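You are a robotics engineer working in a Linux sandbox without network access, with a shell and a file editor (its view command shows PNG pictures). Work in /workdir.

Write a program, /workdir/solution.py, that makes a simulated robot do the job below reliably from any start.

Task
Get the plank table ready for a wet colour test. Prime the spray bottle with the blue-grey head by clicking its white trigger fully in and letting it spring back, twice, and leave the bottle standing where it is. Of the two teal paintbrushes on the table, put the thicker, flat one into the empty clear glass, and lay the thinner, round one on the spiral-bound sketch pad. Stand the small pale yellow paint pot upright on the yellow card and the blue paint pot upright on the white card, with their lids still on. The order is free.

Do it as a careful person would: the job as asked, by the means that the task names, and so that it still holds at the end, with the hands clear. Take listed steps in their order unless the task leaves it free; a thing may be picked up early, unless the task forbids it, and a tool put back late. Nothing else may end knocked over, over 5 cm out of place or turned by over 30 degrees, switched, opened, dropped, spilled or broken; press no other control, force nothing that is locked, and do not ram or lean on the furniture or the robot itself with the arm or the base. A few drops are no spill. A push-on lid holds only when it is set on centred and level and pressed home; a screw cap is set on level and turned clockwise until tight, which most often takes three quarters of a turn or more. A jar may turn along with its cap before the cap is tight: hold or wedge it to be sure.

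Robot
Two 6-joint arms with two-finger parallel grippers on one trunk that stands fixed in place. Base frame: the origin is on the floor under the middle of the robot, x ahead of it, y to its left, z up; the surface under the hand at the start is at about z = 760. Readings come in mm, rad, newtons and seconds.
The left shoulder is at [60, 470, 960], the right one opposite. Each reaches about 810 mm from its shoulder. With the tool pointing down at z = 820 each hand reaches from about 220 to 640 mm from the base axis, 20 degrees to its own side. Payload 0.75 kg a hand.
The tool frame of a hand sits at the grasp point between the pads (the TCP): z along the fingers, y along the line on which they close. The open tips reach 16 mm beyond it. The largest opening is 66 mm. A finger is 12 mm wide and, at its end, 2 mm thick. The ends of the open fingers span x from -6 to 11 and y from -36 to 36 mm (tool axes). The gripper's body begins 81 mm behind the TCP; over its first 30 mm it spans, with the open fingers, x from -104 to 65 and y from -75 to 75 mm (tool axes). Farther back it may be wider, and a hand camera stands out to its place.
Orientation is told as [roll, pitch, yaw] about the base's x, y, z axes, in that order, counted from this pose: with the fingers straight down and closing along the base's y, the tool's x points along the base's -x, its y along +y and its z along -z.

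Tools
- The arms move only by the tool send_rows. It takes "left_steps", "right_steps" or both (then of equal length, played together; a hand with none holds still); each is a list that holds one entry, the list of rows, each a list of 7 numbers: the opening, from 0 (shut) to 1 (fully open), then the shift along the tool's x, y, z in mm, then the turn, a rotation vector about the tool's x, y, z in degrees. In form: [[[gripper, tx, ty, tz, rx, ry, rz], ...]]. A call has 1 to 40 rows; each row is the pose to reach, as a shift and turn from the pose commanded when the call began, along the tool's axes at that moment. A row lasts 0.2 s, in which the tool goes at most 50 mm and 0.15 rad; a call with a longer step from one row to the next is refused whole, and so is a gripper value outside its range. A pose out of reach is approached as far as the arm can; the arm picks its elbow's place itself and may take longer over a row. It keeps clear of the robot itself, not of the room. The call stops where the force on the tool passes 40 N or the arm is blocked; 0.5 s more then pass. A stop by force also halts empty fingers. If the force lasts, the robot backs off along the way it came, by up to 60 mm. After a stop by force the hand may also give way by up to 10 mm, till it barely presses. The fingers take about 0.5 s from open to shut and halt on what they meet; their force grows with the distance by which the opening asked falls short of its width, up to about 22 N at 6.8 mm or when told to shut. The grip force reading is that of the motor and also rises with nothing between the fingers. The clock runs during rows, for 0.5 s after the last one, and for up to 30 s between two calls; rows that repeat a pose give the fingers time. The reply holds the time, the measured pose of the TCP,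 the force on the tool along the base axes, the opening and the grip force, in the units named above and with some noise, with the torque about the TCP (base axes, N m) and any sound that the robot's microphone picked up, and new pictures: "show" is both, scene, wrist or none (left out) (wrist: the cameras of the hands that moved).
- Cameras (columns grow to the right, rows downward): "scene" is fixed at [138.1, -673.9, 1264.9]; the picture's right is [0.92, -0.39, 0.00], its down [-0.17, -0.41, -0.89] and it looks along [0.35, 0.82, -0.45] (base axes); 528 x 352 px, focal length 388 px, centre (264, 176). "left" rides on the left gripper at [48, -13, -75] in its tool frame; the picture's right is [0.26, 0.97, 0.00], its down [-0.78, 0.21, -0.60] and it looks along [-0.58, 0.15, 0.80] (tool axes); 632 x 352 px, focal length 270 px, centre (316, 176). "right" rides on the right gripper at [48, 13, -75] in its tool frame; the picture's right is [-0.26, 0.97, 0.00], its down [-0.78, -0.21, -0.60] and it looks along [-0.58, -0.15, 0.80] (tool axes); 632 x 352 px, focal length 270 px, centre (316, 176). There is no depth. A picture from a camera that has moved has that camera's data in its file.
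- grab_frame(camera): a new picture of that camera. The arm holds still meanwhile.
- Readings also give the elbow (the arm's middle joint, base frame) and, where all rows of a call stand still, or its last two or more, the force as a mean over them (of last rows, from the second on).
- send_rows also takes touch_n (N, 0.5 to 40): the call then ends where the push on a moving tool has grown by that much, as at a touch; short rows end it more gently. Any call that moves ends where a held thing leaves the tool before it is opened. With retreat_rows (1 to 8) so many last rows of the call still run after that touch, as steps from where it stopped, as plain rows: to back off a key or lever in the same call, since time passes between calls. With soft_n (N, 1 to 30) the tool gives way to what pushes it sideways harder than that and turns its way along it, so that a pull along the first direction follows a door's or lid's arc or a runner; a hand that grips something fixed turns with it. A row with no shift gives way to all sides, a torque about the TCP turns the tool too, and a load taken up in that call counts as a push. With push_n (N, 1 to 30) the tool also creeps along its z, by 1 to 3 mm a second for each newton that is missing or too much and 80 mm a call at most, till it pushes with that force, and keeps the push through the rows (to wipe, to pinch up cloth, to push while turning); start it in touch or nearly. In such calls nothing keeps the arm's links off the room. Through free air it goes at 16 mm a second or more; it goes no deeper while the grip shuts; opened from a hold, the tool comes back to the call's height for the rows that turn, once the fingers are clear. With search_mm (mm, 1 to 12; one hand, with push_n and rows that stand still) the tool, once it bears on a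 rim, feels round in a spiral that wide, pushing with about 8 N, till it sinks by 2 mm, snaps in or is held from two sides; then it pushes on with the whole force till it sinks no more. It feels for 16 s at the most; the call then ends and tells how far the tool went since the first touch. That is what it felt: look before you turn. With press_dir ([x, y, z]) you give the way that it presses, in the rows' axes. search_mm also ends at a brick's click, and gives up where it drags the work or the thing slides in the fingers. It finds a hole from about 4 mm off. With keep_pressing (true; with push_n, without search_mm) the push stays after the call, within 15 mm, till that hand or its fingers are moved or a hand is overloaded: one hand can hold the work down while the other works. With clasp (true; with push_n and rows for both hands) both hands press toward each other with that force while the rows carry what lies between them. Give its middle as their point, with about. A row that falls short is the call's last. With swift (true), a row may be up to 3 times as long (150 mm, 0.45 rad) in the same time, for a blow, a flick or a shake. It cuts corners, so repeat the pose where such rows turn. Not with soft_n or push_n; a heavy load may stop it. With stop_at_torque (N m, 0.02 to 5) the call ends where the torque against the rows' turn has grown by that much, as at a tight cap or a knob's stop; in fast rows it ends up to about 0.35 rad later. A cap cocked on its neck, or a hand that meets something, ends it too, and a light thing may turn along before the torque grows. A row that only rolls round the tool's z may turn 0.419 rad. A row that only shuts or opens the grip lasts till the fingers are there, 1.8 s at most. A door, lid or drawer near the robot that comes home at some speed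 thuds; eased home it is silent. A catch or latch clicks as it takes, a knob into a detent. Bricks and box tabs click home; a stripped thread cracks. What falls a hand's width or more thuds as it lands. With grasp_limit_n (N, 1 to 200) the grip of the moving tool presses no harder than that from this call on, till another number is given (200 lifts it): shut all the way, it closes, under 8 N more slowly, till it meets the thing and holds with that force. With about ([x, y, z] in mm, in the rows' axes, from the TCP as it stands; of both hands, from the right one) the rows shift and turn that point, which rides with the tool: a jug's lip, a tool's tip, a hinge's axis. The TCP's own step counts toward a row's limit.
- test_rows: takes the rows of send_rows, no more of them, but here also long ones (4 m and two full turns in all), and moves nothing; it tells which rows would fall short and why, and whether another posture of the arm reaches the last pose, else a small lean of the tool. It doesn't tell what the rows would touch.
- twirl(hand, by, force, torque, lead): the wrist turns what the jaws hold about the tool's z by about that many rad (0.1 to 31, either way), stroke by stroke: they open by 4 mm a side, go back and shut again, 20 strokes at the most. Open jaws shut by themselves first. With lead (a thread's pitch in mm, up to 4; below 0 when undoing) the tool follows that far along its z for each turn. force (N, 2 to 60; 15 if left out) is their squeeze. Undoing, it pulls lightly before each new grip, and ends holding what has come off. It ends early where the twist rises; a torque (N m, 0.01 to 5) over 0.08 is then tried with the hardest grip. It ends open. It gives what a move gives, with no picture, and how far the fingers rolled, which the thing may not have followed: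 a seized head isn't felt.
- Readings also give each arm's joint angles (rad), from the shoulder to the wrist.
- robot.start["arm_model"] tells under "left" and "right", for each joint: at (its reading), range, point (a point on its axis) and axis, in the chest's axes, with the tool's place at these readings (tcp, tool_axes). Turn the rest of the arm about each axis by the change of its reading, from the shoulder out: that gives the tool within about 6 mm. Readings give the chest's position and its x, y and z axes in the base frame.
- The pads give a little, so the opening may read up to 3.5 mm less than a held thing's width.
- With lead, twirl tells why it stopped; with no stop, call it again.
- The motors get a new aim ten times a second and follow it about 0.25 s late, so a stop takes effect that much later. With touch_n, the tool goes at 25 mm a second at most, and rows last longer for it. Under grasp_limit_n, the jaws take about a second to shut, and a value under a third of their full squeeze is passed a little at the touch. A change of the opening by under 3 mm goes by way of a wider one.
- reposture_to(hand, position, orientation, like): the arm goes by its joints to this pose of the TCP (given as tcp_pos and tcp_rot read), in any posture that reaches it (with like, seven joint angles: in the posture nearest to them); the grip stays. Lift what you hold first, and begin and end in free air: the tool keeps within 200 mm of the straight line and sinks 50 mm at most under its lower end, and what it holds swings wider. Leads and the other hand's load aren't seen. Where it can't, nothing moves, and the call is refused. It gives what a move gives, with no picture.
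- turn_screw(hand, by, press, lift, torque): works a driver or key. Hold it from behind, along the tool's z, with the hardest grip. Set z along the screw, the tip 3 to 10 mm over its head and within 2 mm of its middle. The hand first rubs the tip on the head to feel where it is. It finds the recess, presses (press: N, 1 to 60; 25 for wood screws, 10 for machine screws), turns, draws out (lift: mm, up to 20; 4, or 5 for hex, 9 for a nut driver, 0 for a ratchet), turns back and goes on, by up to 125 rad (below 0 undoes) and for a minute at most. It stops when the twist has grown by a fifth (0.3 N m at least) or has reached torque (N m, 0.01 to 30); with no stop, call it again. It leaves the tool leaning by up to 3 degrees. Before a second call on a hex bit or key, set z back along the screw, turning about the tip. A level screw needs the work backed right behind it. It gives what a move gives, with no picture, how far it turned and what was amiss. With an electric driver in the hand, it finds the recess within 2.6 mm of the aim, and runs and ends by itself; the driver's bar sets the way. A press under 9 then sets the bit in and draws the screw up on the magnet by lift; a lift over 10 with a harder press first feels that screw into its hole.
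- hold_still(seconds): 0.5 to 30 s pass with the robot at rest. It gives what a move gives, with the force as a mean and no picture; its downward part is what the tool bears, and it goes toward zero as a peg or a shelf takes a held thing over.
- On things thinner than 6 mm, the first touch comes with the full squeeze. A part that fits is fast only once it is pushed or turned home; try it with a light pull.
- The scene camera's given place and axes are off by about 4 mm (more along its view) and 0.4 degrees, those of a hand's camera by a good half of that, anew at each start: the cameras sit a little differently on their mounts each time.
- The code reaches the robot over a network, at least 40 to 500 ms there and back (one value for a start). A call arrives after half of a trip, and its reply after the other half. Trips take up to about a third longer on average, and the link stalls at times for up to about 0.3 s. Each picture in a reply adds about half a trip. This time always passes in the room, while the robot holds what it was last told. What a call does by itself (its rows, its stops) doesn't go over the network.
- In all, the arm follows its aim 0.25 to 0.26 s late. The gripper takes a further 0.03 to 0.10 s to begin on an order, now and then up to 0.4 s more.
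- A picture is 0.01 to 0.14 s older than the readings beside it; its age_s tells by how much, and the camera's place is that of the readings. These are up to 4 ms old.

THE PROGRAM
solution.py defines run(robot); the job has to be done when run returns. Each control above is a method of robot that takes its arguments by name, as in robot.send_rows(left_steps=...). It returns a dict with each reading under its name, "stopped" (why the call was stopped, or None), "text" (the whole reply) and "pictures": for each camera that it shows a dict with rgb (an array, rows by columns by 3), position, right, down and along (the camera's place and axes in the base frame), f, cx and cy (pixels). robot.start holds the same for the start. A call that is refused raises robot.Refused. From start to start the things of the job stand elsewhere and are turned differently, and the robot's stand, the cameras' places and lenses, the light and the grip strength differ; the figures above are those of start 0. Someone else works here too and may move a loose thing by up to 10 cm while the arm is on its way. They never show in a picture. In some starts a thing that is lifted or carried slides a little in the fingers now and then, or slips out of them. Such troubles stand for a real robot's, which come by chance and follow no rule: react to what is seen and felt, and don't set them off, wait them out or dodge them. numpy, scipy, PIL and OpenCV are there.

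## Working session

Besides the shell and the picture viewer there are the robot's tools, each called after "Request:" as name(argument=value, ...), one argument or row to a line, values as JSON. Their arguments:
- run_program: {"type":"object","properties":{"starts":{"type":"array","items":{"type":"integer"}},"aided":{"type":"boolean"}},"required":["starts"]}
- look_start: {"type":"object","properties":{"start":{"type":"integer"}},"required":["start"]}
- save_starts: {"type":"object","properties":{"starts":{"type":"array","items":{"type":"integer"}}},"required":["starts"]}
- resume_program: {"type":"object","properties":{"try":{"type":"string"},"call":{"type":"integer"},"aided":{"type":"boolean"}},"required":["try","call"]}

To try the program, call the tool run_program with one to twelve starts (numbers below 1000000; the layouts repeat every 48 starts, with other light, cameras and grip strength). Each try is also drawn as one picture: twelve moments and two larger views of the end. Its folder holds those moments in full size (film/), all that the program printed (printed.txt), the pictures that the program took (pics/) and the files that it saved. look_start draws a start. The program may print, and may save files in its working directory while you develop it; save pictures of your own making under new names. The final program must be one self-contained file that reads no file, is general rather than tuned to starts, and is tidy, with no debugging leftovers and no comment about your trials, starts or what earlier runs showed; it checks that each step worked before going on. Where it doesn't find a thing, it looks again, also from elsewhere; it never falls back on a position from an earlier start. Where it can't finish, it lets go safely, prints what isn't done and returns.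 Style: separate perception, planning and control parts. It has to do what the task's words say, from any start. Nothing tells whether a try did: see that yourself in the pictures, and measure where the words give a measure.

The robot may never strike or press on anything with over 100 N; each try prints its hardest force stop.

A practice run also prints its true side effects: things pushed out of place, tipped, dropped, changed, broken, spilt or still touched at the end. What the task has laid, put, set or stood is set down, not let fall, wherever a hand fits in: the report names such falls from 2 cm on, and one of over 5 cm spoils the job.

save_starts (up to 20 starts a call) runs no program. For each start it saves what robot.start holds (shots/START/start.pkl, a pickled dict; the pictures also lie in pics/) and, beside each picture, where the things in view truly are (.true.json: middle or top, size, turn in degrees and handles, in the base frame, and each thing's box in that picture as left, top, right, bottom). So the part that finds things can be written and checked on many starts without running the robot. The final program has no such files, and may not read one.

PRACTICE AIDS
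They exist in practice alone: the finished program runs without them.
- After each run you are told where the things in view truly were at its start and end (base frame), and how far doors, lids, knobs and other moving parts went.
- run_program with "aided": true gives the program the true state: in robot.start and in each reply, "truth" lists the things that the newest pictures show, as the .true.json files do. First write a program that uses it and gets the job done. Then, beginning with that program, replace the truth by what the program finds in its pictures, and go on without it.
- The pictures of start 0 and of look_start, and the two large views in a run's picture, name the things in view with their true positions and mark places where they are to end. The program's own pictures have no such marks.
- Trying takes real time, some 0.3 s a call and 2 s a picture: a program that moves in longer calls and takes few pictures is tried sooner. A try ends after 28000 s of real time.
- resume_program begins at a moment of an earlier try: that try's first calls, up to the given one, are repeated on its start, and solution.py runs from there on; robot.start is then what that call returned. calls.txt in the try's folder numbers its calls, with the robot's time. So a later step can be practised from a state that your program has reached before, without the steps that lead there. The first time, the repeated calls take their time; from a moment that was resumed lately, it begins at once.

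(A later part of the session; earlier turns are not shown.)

Request:
run_program(
  starts=[1488,1489,1491,1492,1494,1495,1496,1497],
)

```text
start 1488: the program ran to its end; ended at 461 s after 168 calls; force stops 0; side effects: none; picture: runs/025_start1488/film.png
truly, at the start (base frame, mm): spray bottle trigger middle [485.0, 78.0, 928.0], turned to -0.0 degrees (shut 0.0, open 20.0); flat paintbrush middle [375.0, 290.0, 767.0], turned -90.0 degrees; mixing glass middle [572.0, 73.0, 797.0], turned 6.0 degrees; round paintbrush middle [395.0, -220.0, 764.0], turned -21.0 degrees; sketch pad middle [657.0, -101.0, 769.0], turned -173.0 degrees; paint pot middle [450.0, 200.0, 770.0], turned 90.0 degrees; painting card middle [373.0, 102.0, 760.0], turned 96.0 degrees; paint pot middle [470.0, -90.0, 770.0], turned 90.0 degrees; painting card middle [379.0, -89.0, 760.0], turned -100.0 degrees; paint pot lid middle [470.0, -90.0, 781.0], turned 90.0 degrees; water spray bottle middle [485.0, 51.0, 864.0], turned 90.0 degrees; paint pot lid middle [420.0, -315.0, 781.0], turned -69.0 degrees; paint pot middle [420.0, -315.0, 770.0], turned -69.0 degrees; paint pot lid middle [450.0, 200.0, 781.0], turned 90.0 degrees; paint pot lid middle [455.0, -380.0, 781.0], turned -136.0 degrees; paint pot middle [455.0, -380.0, 770.0], turned -136.0 degrees
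truly, at the end (base frame, mm): spray bottle trigger middle [483.0, 77.0, 928.0], turned to -0.0 degrees (shut 0.0, open 20.0); flat paintbrush middle [570.0, 42.0, 848.0], turned -92.0 degrees; mixing glass middle [572.0, 73.0, 797.0], turned 6.0 degrees; round paintbrush middle [660.0, -102.0, 776.0], turned -128.0 degrees; sketch pad middle [657.0, -100.0, 769.0], turned -173.0 degrees; paint pot middle [373.0, 97.0, 771.0], turned 67.0 degrees; painting card middle [373.0, 102.0, 760.0], turned 96.0 degrees; paint pot middle [383.0, -85.0, 771.0], turned 96.0 degrees; painting card middle [384.0, -83.0, 760.0], turned -100.0 degrees; paint pot lid middle [450.0, -500.0, 781.0], turned 90.0 degrees; paint pot lid middle [425.0, -440.0, 781.0], turned 157.0 degrees; paint pot middle [450.0, -500.0, 770.0], turned 90.0 degrees; ink pad middle [415.0, -595.0, 766.0], turned 94.0 degrees; paint pot middle [425.0, -440.0, 770.0], turned 157.0 degrees; paint pot lid middle [455.0, -380.0, 781.0], turned -136.0 degrees; paint pot middle [455.0, -380.0, 770.0], turned -136.0 degrees
truly, parts that move: spray bottle trigger turns from 0 (shut) to 20 (open) degrees: -0 at the start, -0 to 20 on the way, -0 at the end; top page turns from 0 (shut) to 182 (open) degrees: -0 at the start, -0 to -0 on the way, -0 at the end
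All steps are done.
cpu 89.4

start 1489: the program ran to its end; ended at 475 s after 163 calls; force stops 0; side effects: none; picture: runs/025_start1489/film.png
truly, at the start (base frame, mm): spray bottle trigger middle [485.0, -22.0, 928.0], turned to -0.0 degrees (shut 0.0, open 20.0); flat paintbrush middle [405.0, 199.0, 767.0], turned -50.0 degrees; mixing glass middle [555.0, 68.0, 797.0], turned 144.0 degrees; round paintbrush middle [453.0, -330.0, 764.0], turned 150.0 degrees; sketch pad middle [661.0, -305.0, 769.0], turned -3.0 degrees; paint pot middle [450.0, 100.0, 770.0], turned 90.0 degrees; painting card middle [390.0, 80.0, 760.0], turned 90.0 degrees; paint pot middle [470.0, -190.0, 770.0], turned 90.0 degrees; painting card middle [390.0, -200.0, 760.0], turned 90.0 degrees; paint pot lid middle [450.0, 100.0, 781.0], turned 90.0 degrees; water spray bottle middle [485.0, -49.0, 864.0], turned 90.0 degrees; paint pot lid middle [470.0, -190.0, 781.0], turned 90.0 degrees; paint pot lid middle [420.0, -415.0, 781.0], turned -69.0 degrees; paint pot middle [420.0, -415.0, 770.0], turned -69.0 degrees
truly, at the end (base frame, mm): spray bottle trigger middle [481.0, -23.0, 928.0], turned to -0.0 degrees (shut 0.0, open 20.0); flat paintbrush middle [555.0, 37.0, 847.0], turned -93.0 degrees; mixing glass middle [555.0, 68.0, 797.0], turned 144.0 degrees; round paintbrush middle [658.0, -308.0, 776.0], turned 43.0 degrees; sketch pad middle [661.0, -306.0, 769.0], turned -3.0 degrees; paint pot middle [390.0, 80.0, 771.0], turned 74.0 degrees; painting card middle [390.0, 80.0, 760.0], turned 90.0 degrees; paint pot middle [393.0, -200.0, 771.0], turned 91.0 degrees; painting card middle [390.0, -200.0, 760.0], turned 90.0 degrees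; paint pot lid middle [425.0, -540.0, 781.0], turned 157.0 degrees; paint pot middle [425.0, -540.0, 770.0], turned 157.0 degrees; paint pot lid middle [455.0, -480.0, 781.0], turned -136.0 degrees; paint pot lid middle [420.0, -415.0, 781.0], turned -69.0 degrees; paint pot lid middle [450.0, -600.0, 781.0], turned 90.0 degrees; paint pot middle [455.0, -480.0, 770.0], turned -136.0 degrees; paint pot middle [420.0, -415.0, 770.0], turned -69.0 degrees
truly, parts that move: spray bottle trigger turns from 0 (shut) to 20 (open) degrees: -0 at the start, -0 to 20 on the way, -0 at the end; top page turns from 0 (shut) to 182 (open) degrees: -0 at the start, -0 to -0 on the way, -0 at the end; sharpener crank turns from 0 (shut) to 360 (open) degrees: 0 at the start, 0 to 0 on the way, 0 at the end; shavings drawer slides from 0 (shut) to 48 (open) mm: 0 at the start, 0 to 0 on the way, 0 at the end
All steps are done.
cpu 85.0

start 1491: the program ran to its end; ended at 480 s after 160 calls; force stops 0; side effects: none; picture: runs/025_start1491/film.png
truly, at the start (base frame, mm): spray bottle trigger middle [535.0, 78.0, 928.0], turned to -0.0 degrees (shut 0.0, open 20.0); flat paintbrush middle [478.0, 283.0, 767.0], turned -1.0 degrees; mixing glass middle [634.0, 226.0, 797.0], turned -118.0 degrees; round paintbrush middle [503.0, -230.0, 764.0], turned 143.0 degrees; sketch pad middle [609.0, -182.0, 769.0], turned -180.0 degrees; paint pot middle [500.0, 200.0, 770.0], turned 90.0 degrees; painting card middle [440.0, 180.0, 760.0], turned 90.0 degrees; paint pot middle [520.0, -90.0, 770.0], turned 90.0 degrees; painting card middle [431.0, -82.0, 760.0], turned 93.0 degrees; water spray bottle middle [535.0, 51.0, 864.0], turned 90.0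 degrees; paint pot lid middle [500.0, 200.0, 781.0], turned 90.0 degrees; paint pot lid middle [520.0, -90.0, 781.0], turned 90.0 degrees; paint pot lid middle [470.0, -315.0, 781.0], turned -69.0 degrees; paint pot middle [470.0, -315.0, 770.0], turned -69.0 degrees
truly, at the end (base frame, mm): spray bottle trigger middle [530.0, 79.0, 928.0], turned to -0.0 degrees (shut 0.0, open 20.0); flat paintbrush middle [642.0, 196.0, 848.0], turned -76.0 degrees; mixing glass middle [634.0, 226.0, 797.0], turned -118.0 degrees; round paintbrush middle [606.0, -183.0, 776.0], turned -133.0 degrees; sketch pad middle [612.0, -183.0, 769.0], turned -180.0 degrees; paint pot middle [441.0, 180.0, 771.0], turned 92.0 degrees; painting card middle [440.0, 180.0, 760.0], turned 90.0 degrees; paint pot middle [434.0, -79.0, 771.0], turned 93.0 degrees; painting card middle [431.0, -82.0, 760.0], turned 93.0 degrees; paint pot lid middle [475.0, -440.0, 781.0], turned 157.0 degrees; paint pot lid middle [500.0, -500.0, 781.0], turned 90.0 degrees; ink pad middle [465.0, -595.0, 766.0], turned 94.0 degrees; paint pot middle [475.0, -440.0, 770.0], turned 157.0 degrees; paint pot middle [500.0, -500.0, 770.0], turned 90.0 degrees; paint pot lid middle [505.0, -380.0, 781.0], turned -136.0 degrees; paint pot middle [505.0, -380.0, 770.0], turned -136.0 degrees
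truly, parts that move: spray bottle trigger turns from 0 (shut) to 20 (open) degrees: -0 at the start, -0 to 20 on the way, -0 at the end; top page turns from 0 (shut) to 182 (open) degrees: -0 at the start, -0 to -0 on the way, -0 at the end; sharpener crank turns from 0 (shut) to 360 (open) degrees: 0 at the start, 0 to 0 on the way, 0 at the end; shavings drawer slides from 0 (shut) to 48 (open) mm: 0 at the start, 0 to 0 on the way, 0 at the end
All steps are done.
cpu 82.6

start 1492: the program ran to its end; ended at 496 s after 162 calls; force stops 0; side effects: none; picture: runs/025_start1492/film.png
truly, at the start (base frame, mm): spray bottle trigger middle [485.0, 128.0, 928.0], turned to -0.0 degrees (shut 0.0, open 20.0); flat paintbrush middle [417.0, 343.0, 767.0], turned -15.0 degrees; mixing glass middle [610.0, 249.0, 797.0], turned -105.0 degrees; round paintbrush middle [453.0, -180.0, 764.0], turned 150.0 degrees; sketch pad middle [636.0, -81.0, 769.0], turned -160.0 degrees; paint pot middle [450.0, 250.0, 770.0], turned 90.0 degrees; painting card middle [390.0, 230.0, 760.0], turned 90.0 degrees; paint pot middle [470.0, -40.0, 770.0], turned 90.0 degrees; painting card middle [381.0, -46.0, 760.0], turned 82.0 degrees; paint pot lid middle [470.0, -40.0, 781.0], turned 90.0 degrees; paint pot lid middle [420.0, -265.0, 781.0], turned -69.0 degrees; water spray bottle middle [485.0, 101.0, 864.0], turned 90.0 degrees; paint pot middle [420.0, -265.0, 770.0], turned -69.0 degrees; paint pot lid middle [455.0, -330.0, 781.0], turned -136.0 degrees; paint pot lid middle [450.0, 250.0, 781.0], turned 90.0 degrees; paint pot middle [455.0, -330.0, 770.0], turned -136.0 degrees
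truly, at the end (base frame, mm): spray bottle trigger middle [482.0, 127.0, 928.0], turned to -0.0 degrees (shut 0.0, open 20.0); flat paintbrush middle [601.0, 219.0, 848.0], turned -102.0 degrees; mixing glass middle [610.0, 249.0, 797.0], turned -105.0 degrees; round paintbrush middle [636.0, -77.0, 776.0], turned 65.0 degrees; sketch pad middle [637.0, -81.0, 769.0], turned -160.0 degrees; paint pot middle [388.0, 230.0, 771.0], turned 91.0 degrees; painting card middle [390.0, 230.0, 760.0], turned 90.0 degrees; paint pot middle [385.0, -40.0, 771.0], turned 97.0 degrees; painting card middle [381.0, -46.0, 760.0], turned 82.0 degrees; ink pad middle [415.0, -545.0, 766.0], turned 94.0 degrees; paint pot lid middle [450.0, -450.0, 781.0], turned 90.0 degrees; paint pot middle [450.0, -450.0, 770.0], turned 90.0 degrees; paint pot lid middle [425.0, -390.0, 781.0], turned 157.0 degrees; paint pot middle [425.0, -390.0, 770.0], turned 157.0 degrees; sponge middle [420.0, -720.0, 776.0]; paint pot lid middle [455.0, -330.0, 781.0], turned -136.0 degrees
truly, parts that move: spray bottle trigger turns from 0 (shut) to 20 (open) degrees: -0 at the start, -0 to 20 on the way, -0 at the end; top page turns from 0 (shut) to 182 (open) degrees: -0 at the start, -0 to -0 on the way, -0 at the end; sharpener crank turns from 0 (shut) to 360 (open) degrees: 0 at the start, 0 to 0 on the way, 0 at the end
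All steps are done.
cpu 86.7

start 1494: the program ran to its end; ended at 497 s after 165 calls; force stops 0; side effects: none; picture: runs/025_start1494/film.png
truly, at the start (base frame, mm): spray bottle trigger middle [485.0, 128.0, 928.0], turned to -0.0 degrees (shut 0.0, open 20.0); flat paintbrush middle [423.0, 357.0, 767.0], turned 38.0 degrees; mixing glass middle [649.0, 213.0, 797.0], turned -142.0 degrees; round paintbrush middle [397.0, -163.0, 764.0], turned 27.0 degrees; sketch pad middle [634.0, -112.0, 769.0], turned -102.0 degrees; paint pot middle [450.0, 250.0, 770.0], turned 90.0 degrees; painting card middle [390.0, 230.0, 760.0], turned 90.0 degrees; paint pot middle [470.0, -40.0, 770.0], turned 90.0 degrees; painting card middle [390.0, 46.0, 760.0], turned 86.0 degrees; paint pot lid middle [470.0, -40.0, 781.0], turned 90.0 degrees; water spray bottle middle [485.0, 101.0, 864.0], turned 90.0 degrees; paint pot lid middle [450.0, 250.0, 781.0], turned 90.0 degrees; paint pot lid middle [420.0, -265.0, 781.0], turned -69.0 degrees; paint pot middle [420.0, -265.0, 770.0], turned -69.0 degrees; paint pot lid middle [455.0, -330.0, 781.0], turned -136.0 degrees; top page middle [632.0, -110.0, 772.0], turned to -0.0 degrees (shut 0.0, open 182.0)
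truly, at the end (base frame, mm): spray bottle trigger middle [486.0, 126.0, 928.0], turned to -0.0 degrees (shut 0.0, open 20.0); flat paintbrush middle [667.0, 187.0, 848.0], turned -55.0 degrees; mixing glass middle [649.0, 213.0, 797.0], turned -142.0 degrees; round paintbrush middle [638.0, -101.0, 776.0], turned -58.0 degrees; sketch pad middle [633.0, -112.0, 769.0], turned -102.0 degrees; paint pot middle [389.0, 227.0, 771.0], turned 90.0 degrees; painting card middle [390.0, 230.0, 760.0], turned 90.0 degrees; paint pot middle [391.0, 46.0, 771.0], turned 86.0 degrees; painting card middle [390.0, 46.0, 760.0], turned 86.0 degrees; ink pad middle [415.0, -545.0, 766.0], turned 94.0 degrees; paint pot lid middle [450.0, -450.0, 781.0], turned 90.0 degrees; paint pot lid middle [425.0, -390.0, 781.0], turned 157.0 degrees; paint pot middle [450.0, -450.0, 770.0], turned 90.0 degrees; paint pot middle [425.0, -390.0, 770.0], turned 157.0 degrees; paint pot lid middle [455.0, -330.0, 781.0], turned -136.0 degrees; sponge middle [420.0, -720.0, 776.0]
truly, parts that move: spray bottle trigger turns from 0 (shut) to 20 (open) degrees: -0 at the start, -0 to 20 on the way, -0 at the end; top page turns from 0 (shut) to 182 (open) degrees: -0 at the start, -0 to -0 on the way, -0 at the end; sharpener crank turns from 0 (shut) to 360 (open) degrees: 0 at the start, 0 to 0 on the way, 0 at the end
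All steps are done.
cpu 86.1

start 1495: the program ran to its end; ended at 471 s after 163 calls; force stops 0; side effects: none; picture: runs/025_start1495/film.png
truly, at the start (base frame, mm): spray bottle trigger middle [485.0, 78.0, 928.0], turned to -0.0 degrees (shut 0.0, open 20.0); flat paintbrush middle [391.0, 304.0, 767.0], turned 33.0 degrees; mixing glass middle [659.0, 110.0, 797.0], turned 110.0 degrees; round paintbrush middle [398.0, -255.0, 764.0], turned -10.0 degrees; sketch pad middle [634.0, -156.0, 769.0], turned 157.0 degrees; paint pot middle [450.0, 200.0, 770.0], turned 90.0 degrees; painting card middle [390.0, 180.0, 760.0], turned 90.0 degrees; paint pot middle [470.0, -90.0, 770.0], turned 90.0 degrees; painting card middle [442.0, -168.0, 760.0], turned 5.0 degrees; water spray bottle middle [485.0, 51.0, 864.0], turned 90.0 degrees; paint pot lid middle [450.0, 200.0, 781.0], turned 90.0 degrees; paint pot lid middle [470.0, -90.0, 781.0], turned 90.0 degrees; paint pot lid middle [420.0, -315.0, 781.0], turned -69.0 degrees; paint pot middle [420.0, -315.0, 770.0], turned -69.0 degrees; paint pot lid middle [455.0, -380.0, 781.0], turned -136.0 degrees; paint pot middle [455.0, -380.0, 770.0], turned -136.0 degrees
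truly, at the end (base frame, mm): spray bottle trigger middle [479.0, 75.0, 928.0], turned to -0.0 degrees (shut 0.0, open 20.0); flat paintbrush middle [671.0, 81.0, 848.0], turned -66.0 degrees; mixing glass middle [659.0, 110.0, 797.0], turned 110.0 degrees; round paintbrush middle [633.0, -151.0, 776.0], turned 24.0 degrees; sketch pad middle [634.0, -156.0, 769.0], turned 157.0 degrees; paint pot middle [390.0, 180.0, 771.0], turned 91.0 degrees; painting card middle [390.0, 180.0, 760.0], turned 90.0 degrees; paint pot middle [440.0, -170.0, 771.0], turned 95.0 degrees; painting card middle [439.0, -172.0, 760.0], turned 5.0 degrees; paint pot lid middle [450.0, -500.0, 781.0], turned 90.0 degrees; paint pot lid middle [425.0, -440.0, 781.0], turned 157.0 degrees; ink pad middle [415.0, -595.0, 766.0], turned 94.0 degrees; paint pot middle [450.0, -500.0, 770.0], turned 90.0 degrees; paint pot middle [425.0, -440.0, 770.0], turned 157.0 degrees; paint pot lid middle [455.0, -380.0, 781.0], turned -136.0 degrees; paint pot middle [455.0, -380.0, 770.0], turned -136.0 degrees
truly, parts that move: spray bottle trigger turns from 0 (shut) to 20 (open) degrees: -0 at the start, -0 to 20 on the way, -0 at the end; top page turns from 0 (shut) to 182 (open) degrees: -0 at the start, -0 to -0 on the way, -0 at the end; shavings drawer slides from 0 (shut) to 48 (open) mm: 0 at the start, 0 to 0 on the way, 0 at the end
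All steps are done.
cpu 84.2

start 1496: the program ran to its end; ended at 482 s after 169 calls; force stops 0; side effects: none; picture: runs/025_start1496/film.png
truly, at the start (base frame, mm): spray bottle trigger middle [485.0, 128.0, 928.0], turned to -0.0 degrees (shut 0.0, open 20.0); flat paintbrush middle [620.0, 328.0, 767.0], turned -32.0 degrees; mixing glass middle [598.0, 217.0, 797.0], turned 109.0 degrees; round paintbrush middle [427.0, -159.0, 764.0], turned -16.0 degrees; sketch pad middle [645.0, -109.0, 769.0], turned 6.0 degrees; paint pot middle [450.0, 250.0, 770.0], turned 90.0 degrees; painting card middle [420.0, 352.0, 760.0], turned -10.0 degrees; paint pot middle [470.0, -40.0, 770.0], turned 90.0 degrees; painting card middle [381.0, -25.0, 760.0], turned 109.0 degrees; paint pot lid middle [470.0, -40.0, 781.0], turned 90.0 degrees; water spray bottle middle [485.0, 101.0, 864.0], turned 90.0 degrees; paint pot lid middle [420.0, -265.0, 781.0], turned -69.0 degrees; paint pot middle [420.0, -265.0, 770.0], turned -69.0 degrees; paint pot lid middle [450.0, 250.0, 781.0], turned 90.0 degrees; paint pot lid middle [455.0, -330.0, 781.0], turned -136.0 degrees; paint pot middle [455.0, -330.0, 770.0], turned -136.0 degrees
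truly, at the end (base frame, mm): spray bottle trigger middle [481.0, 126.0, 928.0], turned to -0.0 degrees (shut 0.0, open 20.0); flat paintbrush middle [599.0, 186.0, 848.0], turned -86.0 degrees; mixing glass middle [598.0, 217.0, 797.0], turned 109.0 degrees; round paintbrush middle [643.0, -121.0, 776.0], turned 51.0 degrees; sketch pad middle [645.0, -109.0, 769.0], turned 6.0 degrees; paint pot middle [420.0, 349.0, 771.0], turned 110.0 degrees; painting card middle [420.0, 352.0, 760.0], turned -10.0 degrees; paint pot middle [381.0, -27.0, 771.0], turned 90.0 degrees; painting card middle [380.0, -26.0, 760.0], turned 109.0 degrees; ink pad middle [415.0, -545.0, 766.0], turned 94.0 degrees; paint pot lid middle [450.0, -450.0, 781.0], turned 90.0 degrees; paint pot lid middle [425.0, -390.0, 781.0], turned 157.0 degrees; paint pot middle [450.0, -450.0, 770.0], turned 90.0 degrees; paint pot middle [425.0, -390.0, 770.0], turned 157.0 degrees; paint pot lid middle [420.0, 349.0, 781.0], turned 110.0 degrees; paint pot lid middle [455.0, -330.0, 781.0], turned -136.0 degrees
truly, parts that move: spray bottle trigger turns from 0 (shut) to 20 (open) degrees: -0 at the start, -0 to 20 on the way, -0 at the end; top page turns from 0 (shut) to 182 (open) degrees: -0 at the start, -0 to -0 on the way, -0 at the end; shavings drawer slides from 0 (shut) to 48 (open) mm: 0 at the start, 0 to 0 on the way, 0 at the end; sharpener crank turns from 0 (shut) to 360 (open) degrees: 0 at the start, 0 to 0 on the way, 0 at the end
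All steps are done.
cpu 84.7

start 1497: the program ran to its end; ended at 477 s after 162 calls; force stops 0; side effects: none; picture: runs/025_start1497/film.png
truly, at the start (base frame, mm): spray bottle trigger middle [485.0, 78.0, 928.0], turned to -0.0 degrees (shut 0.0, open 20.0); flat paintbrush middle [435.0, 284.0, 767.0], turned -20.0 degrees; mixing glass middle [585.0, 281.0, 797.0], turned 157.0 degrees; round paintbrush middle [358.0, -283.0, 764.0], turned 82.0 degrees; sketch pad middle [559.0, -182.0, 769.0], turned -180.0 degrees; paint pot middle [450.0, 200.0, 770.0], turned 90.0 degrees; painting card middle [390.0, 180.0, 760.0], turned 90.0 degrees; paint pot middle [470.0, -90.0, 770.0], turned 90.0 degrees; painting card middle [393.0, -15.0, 760.0], turned -95.0 degrees; paint pot lid middle [450.0, 200.0, 781.0], turned 90.0 degrees; water spray bottle middle [485.0, 51.0, 864.0], turned 90.0 degrees; paint pot lid middle [470.0, -90.0, 781.0], turned 90.0 degrees; paint pot lid middle [420.0, -315.0, 781.0], turned -69.0 degrees; paint pot middle [420.0, -315.0, 770.0], turned -69.0 degrees; top page middle [560.0, -180.0, 772.0], turned to -0.0 degrees (shut 0.0, open 182.0)
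truly, at the end (base frame, mm): spray bottle trigger middle [483.0, 75.0, 928.0], turned to -0.0 degrees (shut 0.0, open 20.0); flat paintbrush middle [583.0, 250.0, 848.0], turned -92.0 degrees; mixing glass middle [585.0, 281.0, 797.0], turned 157.0 degrees; round paintbrush middle [558.0, -180.0, 776.0], turned 133.0 degrees; sketch pad middle [563.0, -178.0, 769.0], turned -180.0 degrees; paint pot middle [390.0, 175.0, 771.0], turned 92.0 degrees; painting card middle [390.0, 180.0, 760.0], turned 90.0 degrees; paint pot middle [394.0, -17.0, 771.0], turned 70.0 degrees; painting card middle [393.0, -15.0, 760.0], turned -95.0 degrees; paint pot lid middle [450.0, -500.0, 781.0], turned 90.0 degrees; paint pot lid middle [425.0, -440.0, 781.0], turned 157.0 degrees; ink pad middle [415.0, -595.0, 766.0], turned 94.0 degrees; paint pot middle [425.0, -440.0, 770.0], turned 157.0 degrees; paint pot lid middle [455.0, -380.0, 781.0], turned -136.0 degrees; paint pot middle [455.0, -380.0, 770.0], turned -136.0 degrees; paint pot lid middle [420.0, -315.0, 781.0], turned -69.0 degrees
truly, parts that move: spray bottle trigger turns from 0 (shut) to 20 (open) degrees: -0 at the start, -0 to 20 on the way, -0 at the end; top page turns from 0 (shut) to 182 (open) degrees: -0 at the start, -0 to -0 on the way, -0 at the end; sharpener crank turns from 0 (shut) to 360 (open) degrees: 0 at the start, 0 to 0 on the way, 0 at the end
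All steps are done.
cpu 84.4
```

Request:
run_program(
  starts=[2410,2411,2413,2414,2416,2418,2419,2420,2421,2425],
)

```text
start 2410: the program ran to its end; ended at 510 s after 160 calls; force stops 0; side effects: none; picture: runs/026_start2410/film.png
truly, at the start (base frame, mm): spray bottle trigger middle [535.0, 128.0, 928.0], turned to -0.0 degrees (shut 0.0, open 20.0); flat paintbrush middle [502.0, 345.0, 767.0], turned -56.0 degrees; mixing glass middle [712.0, 228.0, 797.0], turned -134.0 degrees; round paintbrush middle [503.0, -180.0, 764.0], turned 143.0 degrees; sketch pad middle [609.0, -132.0, 769.0], turned -180.0 degrees; paint pot middle [500.0, 250.0, 770.0], turned 90.0 degrees; painting card middle [424.0, 299.0, 760.0], turned 85.0 degrees; paint pot middle [520.0, -40.0, 770.0], turned 90.0 degrees; painting card middle [428.0, -32.0, 760.0], turned 75.0 degrees; paint pot lid middle [500.0, 250.0, 781.0], turned 90.0 degrees; water spray bottle middle [535.0, 101.0, 864.0], turned 90.0 degrees; paint pot lid middle [520.0, -40.0, 781.0], turned 90.0 degrees; paint pot lid middle [470.0, -265.0, 781.0], turned -69.0 degrees; paint pot middle [470.0, -265.0, 770.0], turned -69.0 degrees; top page middle [610.0, -130.0, 772.0], turned to -0.0 degrees (shut 0.0, open 182.0); paint pot lid middle [505.0, -330.0, 781.0], turned -136.0 degrees
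truly, at the end (base frame, mm): spray bottle trigger middle [532.0, 126.0, 928.0], turned to -0.0 degrees (shut 0.0, open 20.0); flat paintbrush middle [732.0, 204.0, 848.0], turned -48.0 degrees; mixing glass middle [712.0, 228.0, 797.0], turned -134.0 degrees; round paintbrush middle [606.0, -133.0, 776.0], turned -134.0 degrees; sketch pad middle [608.0, -132.0, 769.0], turned -180.0 degrees; paint pot middle [424.0, 297.0, 771.0], turned 114.0 degrees; painting card middle [424.0, 299.0, 760.0], turned 85.0 degrees; paint pot middle [430.0, -31.0, 771.0], turned 90.0 degrees; painting card middle [428.0, -32.0, 760.0], turned 75.0 degrees; ink pad middle [465.0, -545.0, 766.0], turned 94.0 degrees; paint pot lid middle [500.0, -450.0, 781.0], turned 90.0 degrees; paint pot lid middle [475.0, -390.0, 781.0], turned 157.0 degrees; paint pot middle [500.0, -450.0, 770.0], turned 90.0 degrees; paint pot middle [475.0, -390.0, 770.0], turned 157.0 degrees; paint pot lid middle [424.0, 297.0, 781.0], turned 114.0 degrees; sponge middle [470.0, -720.0, 776.0]
truly, parts that move: spray bottle trigger turns from 0 (shut) to 20 (open) degrees: -0 at the start, -0 to 20 on the way, -0 at the end; top page turns from 0 (shut) to 182 (open) degrees: -0 at the start, -0 to -0 on the way, -0 at the end; sharpener crank turns from 0 (shut) to 360 (open) degrees: 0 at the start, 0 to 0 on the way, 0 at the end
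All steps are done.
cpu 85.6

start 2411: the program ran to its end; ended at 498 s after 164 calls; force stops 0; side effects: none; picture: runs/026_start2411/film.png
truly, at the start (base frame, mm): spray bottle trigger middle [535.0, 78.0, 928.0], turned to -0.0 degrees (shut 0.0, open 20.0); flat paintbrush middle [483.0, 279.0, 767.0], turned 7.0 degrees; mixing glass middle [692.0, 234.0, 797.0], turned -36.0 degrees; round paintbrush middle [503.0, -230.0, 764.0], turned 143.0 degrees; sketch pad middle [609.0, -182.0, 769.0], turned -180.0 degrees; paint pot middle [500.0, 200.0, 770.0], turned 90.0 degrees; painting card middle [440.0, 180.0, 760.0], turned 90.0 degrees; paint pot middle [520.0, -90.0, 770.0], turned 90.0 degrees; painting card middle [440.0, -100.0, 760.0], turned 90.0 degrees; paint pot lid middle [500.0, 200.0, 781.0], turned 90.0 degrees; water spray bottle middle [535.0, 51.0, 864.0], turned 90.0 degrees; paint pot lid middle [520.0, -90.0, 781.0], turned 90.0 degrees; paint pot lid middle [470.0, -315.0, 781.0], turned -69.0 degrees; paint pot middle [470.0, -315.0, 770.0], turned -69.0 degrees
truly, at the end (base frame, mm): spray bottle trigger middle [529.0, 81.0, 928.0], turned to -0.0 degrees (shut 0.0, open 20.0); flat paintbrush middle [722.0, 241.0, 848.0], turned 15.0 degrees; mixing glass middle [692.0, 234.0, 797.0], turned -36.0 degrees; round paintbrush middle [605.0, -183.0, 776.0], turned -133.0 degrees; sketch pad middle [609.0, -182.0, 769.0], turned -180.0 degrees; paint pot middle [440.0, 177.0, 771.0], turned 92.0 degrees; painting card middle [440.0, 180.0, 760.0], turned 90.0 degrees; paint pot middle [443.0, -99.0, 771.0], turned 105.0 degrees; painting card middle [440.0, -100.0, 760.0], turned 90.0 degrees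; paint pot lid middle [475.0, -440.0, 781.0], turned 157.0 degrees; paint pot lid middle [500.0, -500.0, 781.0], turned 90.0 degrees; ink pad middle [465.0, -595.0, 766.0], turned 94.0 degrees; paint pot middle [475.0, -440.0, 770.0], turned 157.0 degrees; paint pot middle [500.0, -500.0, 770.0], turned 90.0 degrees; paint pot lid middle [505.0, -380.0, 781.0], turned -136.0 degrees; paint pot middle [505.0, -380.0, 770.0], turned -136.0 degrees
truly, parts that move: spray bottle trigger turns from 0 (shut) to 20 (open) degrees: -0 at the start, -0 to 20 on the way, -0 at the end; top page turns from 0 (shut) to 182 (open) degrees: -0 at the start, -0 to -0 on the way, -0 at the end; sharpener crank turns from 0 (shut) to 360 (open) degrees: 0 at the start, 0 to 0 on the way, 0 at the end
All steps are done.
cpu 81.9

start 2413: the program ran to its end; ended at 492 s after 167 calls; force stops 0; side effects: none; picture: runs/026_start2413/film.png
truly, at the start (base frame, mm): spray bottle trigger middle [485.0, 128.0, 928.0], turned to -0.0 degrees (shut 0.0, open 20.0); flat paintbrush middle [507.0, 339.0, 767.0], turned -94.0 degrees; mixing glass middle [609.0, 332.0, 797.0], turned -119.0 degrees; round paintbrush middle [402.0, -147.0, 764.0], turned 9.0 degrees; sketch pad middle [591.0, -119.0, 769.0], turned 32.0 degrees; paint pot middle [450.0, 250.0, 770.0], turned 90.0 degrees; painting card middle [390.0, 230.0, 760.0], turned 90.0 degrees; paint pot middle [470.0, -40.0, 770.0], turned 90.0 degrees; painting card middle [390.0, -50.0, 760.0], turned 90.0 degrees; paint pot lid middle [470.0, -40.0, 781.0], turned 90.0 degrees; water spray bottle middle [485.0, 101.0, 864.0], turned 90.0 degrees; paint pot lid middle [450.0, 250.0, 781.0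], turned 90.0 degrees; paint pot lid middle [420.0, -265.0, 781.0], turned -69.0 degrees; paint pot middle [420.0, -265.0, 770.0], turned -69.0 degrees; top page middle [591.0, -121.0, 772.0], turned to -0.0 degrees (shut 0.0, open 182.0); paint pot lid middle [455.0, -330.0, 781.0], turned -136.0 degrees
truly, at the end (base frame, mm): spray bottle trigger middle [450.0, 133.0, 928.0], turned to -0.0 degrees (shut 0.0, open 20.0); flat paintbrush middle [619.0, 302.0, 847.0], turned -75.0 degrees; mixing glass middle [609.0, 332.0, 797.0], turned -119.0 degrees; round paintbrush middle [590.0, -122.0, 776.0], turned -15.0 degrees; sketch pad middle [590.0, -121.0, 769.0], turned 32.0 degrees; paint pot middle [389.0, 235.0, 771.0], turned 136.0 degrees; painting card middle [386.0, 232.0, 760.0], turned 90.0 degrees; paint pot middle [391.0, -49.0, 771.0], turned 90.0 degrees; painting card middle [390.0, -52.0, 760.0], turned 90.0 degrees; ink pad middle [415.0, -545.0, 766.0], turned 94.0 degrees; paint pot lid middle [450.0, -450.0, 781.0], turned 90.0 degrees; paint pot middle [450.0, -450.0, 770.0], turned 90.0 degrees; paint pot lid middle [425.0, -390.0, 781.0], turned 157.0 degrees; paint pot middle [425.0, -390.0, 770.0], turned 157.0 degrees; sponge middle [420.0, -720.0, 776.0]; paint pot lid middle [455.0, -330.0, 781.0], turned -136.0 degrees
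truly, parts that move: spray bottle trigger turns from 0 (shut) to 20 (open) degrees: -0 at the start, -0 to 20 on the way, -0 at the end; top page turns from 0 (shut) to 182 (open) degrees: -0 at the start, -0 to -0 on the way, -0 at the end; sharpener crank turns from 0 (shut) to 360 (open) degrees: 0 at the start, 0 to 0 on the way, 0 at the end
All steps are done.
cpu 89.0

start 2414: the program ran to its end; ended at 458 s after 168 calls; force stops 0; side effects: none; picture: runs/026_start2414/film.png
truly, at the start (base frame, mm): spray bottle trigger middle [485.0, -22.0, 928.0], turned to -0.0 degrees (shut 0.0, open 20.0); flat paintbrush middle [448.0, 206.0, 767.0], turned -42.0 degrees; mixing glass middle [532.0, 54.0, 797.0], turned 91.0 degrees; round paintbrush middle [453.0, -330.0, 764.0], turned 143.0 degrees; sketch pad middle [559.0, -282.0, 769.0], turned -180.0 degrees; paint pot middle [450.0, 100.0, 770.0], turned 90.0 degrees; painting card middle [390.0, 80.0, 760.0], turned 90.0 degrees; paint pot middle [470.0, -190.0, 770.0], turned 90.0 degrees; painting card middle [390.0, -200.0, 760.0], turned 90.0 degrees; water spray bottle middle [485.0, -49.0, 864.0], turned 90.0 degrees; paint pot lid middle [450.0, 100.0, 781.0], turned 90.0 degrees; paint pot lid middle [470.0, -190.0, 781.0], turned 90.0 degrees; top page middle [560.0, -280.0, 772.0], turned to -0.0 degrees (shut 0.0, open 182.0); paint pot lid middle [420.0, -415.0, 781.0], turned -69.0 degrees; paint pot middle [420.0, -415.0, 770.0], turned -69.0 degrees; paint pot lid middle [455.0, -480.0, 781.0], turned -136.0 degrees
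truly, at the end (base frame, mm): spray bottle trigger middle [482.0, -22.0, 928.0], turned to -0.0 degrees (shut 0.0, open 20.0); flat paintbrush middle [538.0, 24.0, 848.0], turned -78.0 degrees; mixing glass middle [532.0, 54.0, 797.0], turned 91.0 degrees; round paintbrush middle [558.0, -269.0, 776.0], turned 135.0 degrees; sketch pad middle [560.0, -281.0, 769.0], turned 180.0 degrees; paint pot middle [393.0, 74.0, 771.0], turned 106.0 degrees; painting card middle [391.0, 74.0, 760.0], turned 90.0 degrees; paint pot middle [390.0, -201.0, 771.0], turned 90.0 degrees; painting card middle [388.0, -203.0, 760.0], turned 90.0 degrees; paint pot lid middle [425.0, -540.0, 781.0], turned 157.0 degrees; paint pot middle [425.0, -540.0, 770.0], turned 157.0 degrees; paint pot lid middle [455.0, -480.0, 781.0], turned -136.0 degrees; paint pot lid middle [450.0, -600.0, 781.0], turned 90.0 degrees; paint pot lid middle [420.0, -415.0, 781.0], turned -69.0 degrees; paint pot middle [455.0, -480.0, 770.0], turned -136.0 degrees; paint pot middle [450.0, -600.0, 770.0], turned 90.0 degrees
truly, parts that move: spray bottle trigger turns from 0 (shut) to 20 (open) degrees: -0 at the start, -0 to 20 on the way, -0 at the end; top page turns from 0 (shut) to 182 (open) degrees: -0 at the start, -0 to -0 on the way, -0 at the end; sharpener crank turns from 0 (shut) to 360 (open) degrees: 0 at the start, 0 to 0 on the way, 0 at the end
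All steps are done.
cpu 83.5

start 2416: the program ran to its end; ended at 508 s after 163 calls; force stops 0; side effects: none; picture: runs/026_start2416/film.png
truly, at the start (base frame, mm): spray bottle trigger middle [485.0, -22.0, 928.0], turned to -0.0 degrees (shut 0.0, open 20.0); flat paintbrush middle [400.0, 212.0, 767.0], turned 20.0 degrees; mixing glass middle [614.0, 28.0, 797.0], turned 6.0 degrees; round paintbrush middle [510.0, -330.0, 764.0], turned -103.0 degrees; sketch pad middle [615.0, -246.0, 769.0], turned -2.0 degrees; paint pot middle [450.0, 100.0, 770.0], turned 90.0 degrees; painting card middle [390.0, 80.0, 760.0], turned 90.0 degrees; paint pot middle [470.0, -190.0, 770.0], turned 90.0 degrees; painting card middle [395.0, -299.0, 760.0], turned -66.0 degrees; paint pot lid middle [450.0, 100.0, 781.0], turned 90.0 degrees; water spray bottle middle [485.0, -49.0, 864.0], turned 90.0 degrees; paint pot lid middle [470.0, -190.0, 781.0], turned 90.0 degrees; paint pot lid middle [420.0, -415.0, 781.0], turned -69.0 degrees; paint pot middle [420.0, -415.0, 770.0], turned -69.0 degrees
truly, at the end (base frame, mm): spray bottle trigger middle [481.0, -21.0, 928.0], turned to -0.0 degrees (shut 0.0, open 20.0); flat paintbrush middle [630.0, 1.0, 848.0], turned -57.0 degrees; mixing glass middle [614.0, 28.0, 797.0], turned 6.0 degrees; round paintbrush middle [610.0, -255.0, 776.0], turned -136.0 degrees; sketch pad middle [616.0, -246.0, 769.0], turned -2.0 degrees; paint pot middle [393.0, 76.0, 771.0], turned 91.0 degrees; painting card middle [396.0, 76.0, 760.0], turned 90.0 degrees; paint pot middle [395.0, -298.0, 771.0], turned 86.0 degrees; painting card middle [395.0, -299.0, 760.0], turned -66.0 degrees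; paint pot lid middle [425.0, -540.0, 781.0], turned 157.0 degrees; paint pot lid middle [455.0, -480.0, 781.0], turned -136.0 degrees; paint pot middle [425.0, -540.0, 770.0], turned 157.0 degrees; paint pot lid middle [420.0, -415.0, 781.0], turned -69.0 degrees; paint pot lid middle [450.0, -600.0, 781.0], turned 90.0 degrees; paint pot middle [455.0, -480.0, 770.0], turned -136.0 degrees; paint pot middle [420.0, -415.0, 770.0], turned -69.0 degrees
truly, parts that move: spray bottle trigger turns from 0 (shut) to 20 (open) degrees: -0 at the start, -0 to 20 on the way, -0 at the end; top page turns from 0 (shut) to 182 (open) degrees: -0 at the start, -0 to -0 on the way, -0 at the end
All steps are done.
cpu 82.4

start 2418: the program ran to its end; ended at 489 s after 179 calls; force stops 0; side effects: none; picture: runs/026_start2418/film.png
truly, at the start (base frame, mm): spray bottle trigger middle [535.0, 28.0, 928.0], turned to -0.0 degrees (shut 0.0, open 20.0); flat paintbrush middle [544.0, 241.0, 767.0], turned -90.0 degrees; mixing glass middle [669.0, 212.0, 797.0], turned -130.0 degrees; round paintbrush middle [450.0, -276.0, 764.0], turned 171.0 degrees; sketch pad middle [671.0, -184.0, 769.0], turned -171.0 degrees; paint pot middle [500.0, 150.0, 770.0], turned 90.0 degrees; painting card middle [440.0, 130.0, 760.0], turned 90.0 degrees; paint pot middle [520.0, -140.0, 770.0], turned 90.0 degrees; painting card middle [440.0, -150.0, 760.0], turned 90.0 degrees; paint pot lid middle [520.0, -140.0, 781.0], turned 90.0 degrees; water spray bottle middle [535.0, 1.0, 864.0], turned 90.0 degrees; paint pot lid middle [470.0, -365.0, 781.0], turned -69.0 degrees; paint pot lid middle [500.0, 150.0, 781.0], turned 90.0 degrees; paint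 pot middle [470.0, -365.0, 770.0], turned -69.0 degrees; paint pot lid middle [505.0, -430.0, 781.0], turned -136.0 degrees; paint pot middle [505.0, -430.0, 770.0], turned -136.0 degrees
truly, at the end (base frame, mm): spray bottle trigger middle [528.0, 34.0, 928.0], turned to -0.0 degrees (shut 0.0, open 20.0); flat paintbrush middle [687.0, 186.0, 848.0], turned -60.0 degrees; mixing glass middle [669.0, 212.0, 797.0], turned -130.0 degrees; round paintbrush middle [670.0, -179.0, 776.0], turned 56.0 degrees; sketch pad middle [672.0, -185.0, 769.0], turned -171.0 degrees; paint pot middle [442.0, 130.0, 771.0], turned 90.0 degrees; painting card middle [440.0, 130.0, 760.0], turned 90.0 degrees; paint pot middle [442.0, -152.0, 771.0], turned 91.0 degrees; painting card middle [440.0, -150.0, 760.0], turned 90.0 degrees; paint pot lid middle [475.0, -490.0, 781.0], turned 157.0 degrees; paint pot middle [475.0, -490.0, 770.0], turned 157.0 degrees; paint pot lid middle [500.0, -550.0, 781.0], turned 90.0 degrees; paint pot middle [500.0, -550.0, 770.0], turned 90.0 degrees; paint pot lid middle [505.0, -430.0, 781.0], turned -136.0 degrees; ink pad middle [465.0, -645.0, 766.0], turned 94.0 degrees; paint pot lid middle [470.0, -365.0, 781.0], turned -69.0 degrees
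truly, parts that move: spray bottle trigger turns from 0 (shut) to 20 (open) degrees: -0 at the start, -0 to 20 on the way, -0 at the end; top page turns from 0 (shut) to 182 (open) degrees: -0 at the start, -0 to -0 on the way, -0 at the end; sharpener crank turns from 0 (shut) to 360 (open) degrees: 0 at the start, 0 to 0 on the way, 0 at the end; shavings drawer slides from 0 (shut) to 48 (open) mm: 0 at the start, 0 to 0 on the way, 0 at the end
All steps are done.
cpu 93.2

start 2419: the program ran to its end; ended at 499 s after 174 calls; force stops 0; side effects: none; picture: runs/026_start2419/film.png
truly, at the start (base frame, mm): spray bottle trigger middle [485.0, 78.0, 928.0], turned to -0.0 degrees (shut 0.0, open 20.0); flat paintbrush middle [579.0, 324.0, 767.0], turned -21.0 degrees; mixing glass middle [620.0, 208.0, 797.0], turned 110.0 degrees; round paintbrush middle [453.0, -230.0, 764.0], turned 150.0 degrees; sketch pad middle [618.0, -90.0, 769.0], turned -77.0 degrees; paint pot middle [450.0, 200.0, 770.0], turned 90.0 degrees; painting card middle [390.0, 180.0, 760.0], turned 90.0 degrees; paint pot middle [470.0, -90.0, 770.0], turned 90.0 degrees; painting card middle [390.0, -100.0, 760.0], turned 90.0 degrees; water spray bottle middle [485.0, 51.0, 864.0], turned 90.0 degrees; paint pot lid middle [470.0, -90.0, 781.0], turned 90.0 degrees; paint pot lid middle [420.0, -315.0, 781.0], turned -69.0 degrees; paint pot middle [420.0, -315.0, 770.0], turned -69.0 degrees; top page middle [615.0, -89.0, 772.0], turned to -0.0 degrees (shut 0.0, open 182.0); paint pot lid middle [450.0, 200.0, 781.0], turned 90.0 degrees; paint pot lid middle [455.0, -380.0, 781.0], turned -136.0 degrees
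truly, at the end (base frame, mm): spray bottle trigger middle [478.0, 78.0, 928.0], turned to -0.0 degrees (shut 0.0, open 20.0); flat paintbrush middle [630.0, 178.0, 847.0], turned -75.0 degrees; mixing glass middle [620.0, 208.0, 797.0], turned 110.0 degrees; round paintbrush middle [610.0, -92.0, 776.0], turned 57.0 degrees; sketch pad middle [622.0, -92.0, 769.0], turned -77.0 degrees; paint pot middle [390.0, 179.0, 771.0], turned 91.0 degrees; painting card middle [390.0, 180.0, 760.0], turned 90.0 degrees; paint pot middle [386.0, -97.0, 771.0], turned 95.0 degrees; painting card middle [389.0, -95.0, 760.0], turned 90.0 degrees; paint pot lid middle [450.0, -500.0, 781.0], turned 90.0 degrees; paint pot lid middle [425.0, -440.0, 781.0], turned 157.0 degrees; ink pad middle [415.0, -595.0, 766.0], turned 94.0 degrees; paint pot middle [425.0, -440.0, 770.0], turned 157.0 degrees; paint pot lid middle [455.0, -380.0, 781.0], turned -136.0 degrees; paint pot middle [455.0, -380.0, 770.0], turned -136.0 degrees; paint pot lid middle [420.0, -315.0, 781.0], turned -69.0 degrees
truly, parts that move: spray bottle trigger turns from 0 (shut) to 20 (open) degrees: -0 at the start, -0 to 20 on the way, -0 at the end; top page turns from 0 (shut) to 182 (open) degrees: -0 at the start, -0 to -0 on the way, -0 at the end; sharpener crank turns from 0 (shut) to 360 (open) degrees: 0 at the start, 0 to 0 on the way, 0 at the end; shavings drawer slides from 0 (shut) to 48 (open) mm: 0 at the start, 0 to 0 on the way, 0 at the end
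All steps are done.
cpu 90.2

start 2420: the program ran to its end; ended at 456 s after 159 calls; force stops 0; side effects: none; picture: runs/026_start2420/film.png
truly, at the start (base frame, mm): spray bottle trigger middle [485.0, 78.0, 928.0], turned to -0.0 degrees (shut 0.0, open 20.0); flat paintbrush middle [528.0, 301.0, 767.0], turned 174.0 degrees; mixing glass middle [610.0, 99.0, 797.0], turned 47.0 degrees; round paintbrush middle [550.0, -333.0, 764.0], turned 106.0 degrees; sketch pad middle [645.0, -134.0, 769.0], turned 6.0 degrees; paint pot middle [450.0, 200.0, 770.0], turned 90.0 degrees; painting card middle [372.0, 234.0, 760.0], turned 87.0 degrees; paint pot middle [470.0, -90.0, 770.0], turned 90.0 degrees; painting card middle [390.0, -100.0, 760.0], turned 90.0 degrees; paint pot lid middle [470.0, -90.0, 781.0], turned 90.0 degrees; water spray bottle middle [485.0, 51.0, 864.0], turned 90.0 degrees; paint pot lid middle [420.0, -315.0, 781.0], turned -69.0 degrees; paint pot middle [420.0, -315.0, 770.0], turned -69.0 degrees; paint pot lid middle [455.0, -380.0, 781.0], turned -136.0 degrees; paint pot middle [455.0, -380.0, 770.0], turned -136.0 degrees; paint pot lid middle [425.0, -440.0, 781.0], turned 157.0 degrees
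truly, at the end (base frame, mm): spray bottle trigger middle [481.0, 76.0, 928.0], turned to -0.0 degrees (shut 0.0, open 20.0); flat paintbrush middle [615.0, 68.0, 848.0], turned -74.0 degrees; mixing glass middle [610.0, 99.0, 797.0], turned 47.0 degrees; round paintbrush middle [639.0, -150.0, 776.0], turned -130.0 degrees; sketch pad middle [646.0, -135.0, 769.0], turned 6.0 degrees; paint pot middle [372.0, 232.0, 771.0], turned 89.0 degrees; painting card middle [372.0, 234.0, 760.0], turned 87.0 degrees; paint pot middle [389.0, -100.0, 771.0], turned 91.0 degrees; painting card middle [390.0, -100.0, 760.0], turned 90.0 degrees; paint pot lid middle [450.0, -500.0, 781.0], turned 90.0 degrees; paint pot lid middle [425.0, -440.0, 781.0], turned 157.0 degrees; paint pot middle [450.0, -500.0, 770.0], turned 90.0 degrees; paint pot middle [425.0, -440.0, 770.0], turned 157.0 degrees; ink pad middle [415.0, -595.0, 766.0], turned 94.0 degrees; paint pot lid middle [455.0, -380.0, 781.0], turned -136.0 degrees; paint pot middle [455.0, -380.0, 770.0], turned -136.0 degrees
truly, parts that move: spray bottle trigger turns from 0 (shut) to 20 (open) degrees: -0 at the start, -0 to 20 on the way, -0 at the end; top page turns from 0 (shut) to 182 (open) degrees: -0 at the start, -0 to -0 on the way, -0 at the end
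All steps are done.
cpu 87.9

start 2421: the program ran to its end; ended at 447 s after 156 calls; force stops 0; side effects: none; picture: runs/026_start2421/film.png
truly, at the start (base frame, mm): spray bottle trigger middle [485.0, 78.0, 928.0], turned to -0.0 degrees (shut 0.0, open 20.0); flat paintbrush middle [456.0, 312.0, 767.0], turned -176.0 degrees; mixing glass middle [646.0, 279.0, 797.0], turned 25.0 degrees; round paintbrush middle [453.0, -230.0, 764.0], turned 143.0 degrees; sketch pad middle [559.0, -182.0, 769.0], turned -180.0 degrees; paint pot middle [450.0, 200.0, 770.0], turned 90.0 degrees; painting card middle [390.0, 180.0, 760.0], turned 90.0 degrees; paint pot middle [470.0, -90.0, 770.0], turned 90.0 degrees; painting card middle [390.0, -100.0, 760.0], turned 90.0 degrees; water spray bottle middle [485.0, 51.0, 864.0], turned 90.0 degrees; paint pot lid middle [450.0, 200.0, 781.0], turned 90.0 degrees; paint pot lid middle [470.0, -90.0, 781.0], turned 90.0 degrees; paint pot lid middle [420.0, -315.0, 781.0], turned -69.0 degrees; paint pot middle [420.0, -315.0, 770.0], turned -69.0 degrees; top page middle [560.0, -180.0, 772.0], turned to -0.0 degrees (shut 0.0, open 182.0); paint pot lid middle [455.0, -380.0, 781.0], turned -136.0 degrees
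truly, at the end (base frame, mm): spray bottle trigger middle [481.0, 78.0, 928.0], turned to -0.0 degrees (shut 0.0, open 20.0); flat paintbrush middle [663.0, 253.0, 847.0], turned -59.0 degrees; mixing glass middle [646.0, 279.0, 797.0], turned 25.0 degrees; round paintbrush middle [555.0, -181.0, 776.0], turned -134.0 degrees; sketch pad middle [561.0, -182.0, 769.0], turned 180.0 degrees; paint pot middle [390.0, 179.0, 771.0], turned 91.0 degrees; painting card middle [390.0, 180.0, 760.0], turned 90.0 degrees; paint pot middle [391.0, -98.0, 771.0], turned 90.0 degrees; painting card middle [390.0, -100.0, 760.0], turned 90.0 degrees; paint pot lid middle [450.0, -500.0, 781.0], turned 90.0 degrees; paint pot lid middle [425.0, -440.0, 781.0], turned 157.0 degrees; ink pad middle [415.0, -595.0, 766.0], turned 94.0 degrees; paint pot middle [450.0, -500.0, 770.0], turned 90.0 degrees; paint pot middle [425.0, -440.0, 770.0], turned 157.0 degrees; paint pot lid middle [455.0, -380.0, 781.0], turned -136.0 degrees; paint pot middle [455.0, -380.0, 770.0], turned -136.0 degrees
truly, parts that move: spray bottle trigger turns from 0 (shut) to 20 (open) degrees: -0 at the start, -0 to 20 on the way, -0 at the end; top page turns from 0 (shut) to 182 (open) degrees: -0 at the start, -0 to -0 on the way, -0 at the end; sharpener crank turns from 0 (shut) to 360 (open) degrees: 0 at the start, 0 to 0 on the way, 0 at the end
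All steps are done.
cpu 82.5

start 2425: the program ran to its end; ended at 484 s after 164 calls; force stops 0; side effects: none; picture: runs/026_start2425/film.png
truly, at the start (base frame, mm): spray bottle trigger middle [535.0, 28.0, 928.0], turned to -0.0 degrees (shut 0.0, open 20.0); flat paintbrush middle [560.0, 157.0, 767.0], turned -82.0 degrees; mixing glass middle [716.0, 165.0, 797.0], turned -167.0 degrees; round paintbrush middle [440.0, -280.0, 764.0], turned 149.0 degrees; sketch pad middle [666.0, -281.0, 769.0], turned -90.0 degrees; paint pot middle [500.0, 150.0, 770.0], turned 90.0 degrees; painting card middle [440.0, 130.0, 760.0], turned 90.0 degrees; paint pot middle [520.0, -140.0, 770.0], turned 90.0 degrees; painting card middle [440.0, -150.0, 760.0], turned 90.0 degrees; paint pot lid middle [500.0, 150.0, 781.0], turned 90.0 degrees; water spray bottle middle [535.0, 1.0, 864.0], turned 90.0 degrees; paint pot lid middle [520.0, -140.0, 781.0], turned 90.0 degrees; paint pot lid middle [470.0, -365.0, 781.0], turned -69.0 degrees; paint pot middle [470.0, -365.0, 770.0], turned -69.0 degrees; paint pot lid middle [505.0, -430.0, 781.0], turned -136.0 degrees; paint pot middle [505.0, -430.0, 770.0], turned -136.0 degrees
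truly, at the end (base frame, mm): spray bottle trigger middle [531.0, 26.0, 928.0], turned to -0.0 degrees (shut 0.0, open 20.0); flat paintbrush middle [710.0, 134.0, 848.0], turned -102.0 degrees; mixing glass middle [716.0, 165.0, 797.0], turned -167.0 degrees; round paintbrush middle [658.0, -278.0, 776.0], turned 45.0 degrees; sketch pad middle [669.0, -282.0, 769.0], turned -90.0 degrees; paint pot middle [440.0, 127.0, 771.0], turned 89.0 degrees; painting card middle [440.0, 130.0, 760.0], turned 90.0 degrees; paint pot middle [441.0, -151.0, 771.0], turned 89.0 degrees; painting card middle [440.0, -150.0, 760.0], turned 90.0 degrees; paint pot lid middle [475.0, -490.0, 781.0], turned 157.0 degrees; paint pot middle [475.0, -490.0, 770.0], turned 157.0 degrees; paint pot lid middle [500.0, -550.0, 781.0], turned 90.0 degrees; paint pot middle [500.0, -550.0, 770.0], turned 90.0 degrees; paint pot lid middle [505.0, -430.0, 781.0], turned -136.0 degrees; paint pot lid middle [470.0, -365.0, 781.0], turned -69.0 degrees; ink pad middle [465.0, -645.0, 766.0], turned 94.0 degrees
truly, parts that move: spray bottle trigger turns from 0 (shut) to 20 (open) degrees: -0 at the start, -0 to 20 on the way, -0 at the end; top page turns from 0 (shut) to 182 (open) degrees: -0 at the start, -0 to -0 on the way, -0 at the end; sharpener crank turns from 0 (shut) to 360 (open) degrees: 0 at the start, 0 to 0 on the way, 0 at the end
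All steps are done.
cpu 80.8
```

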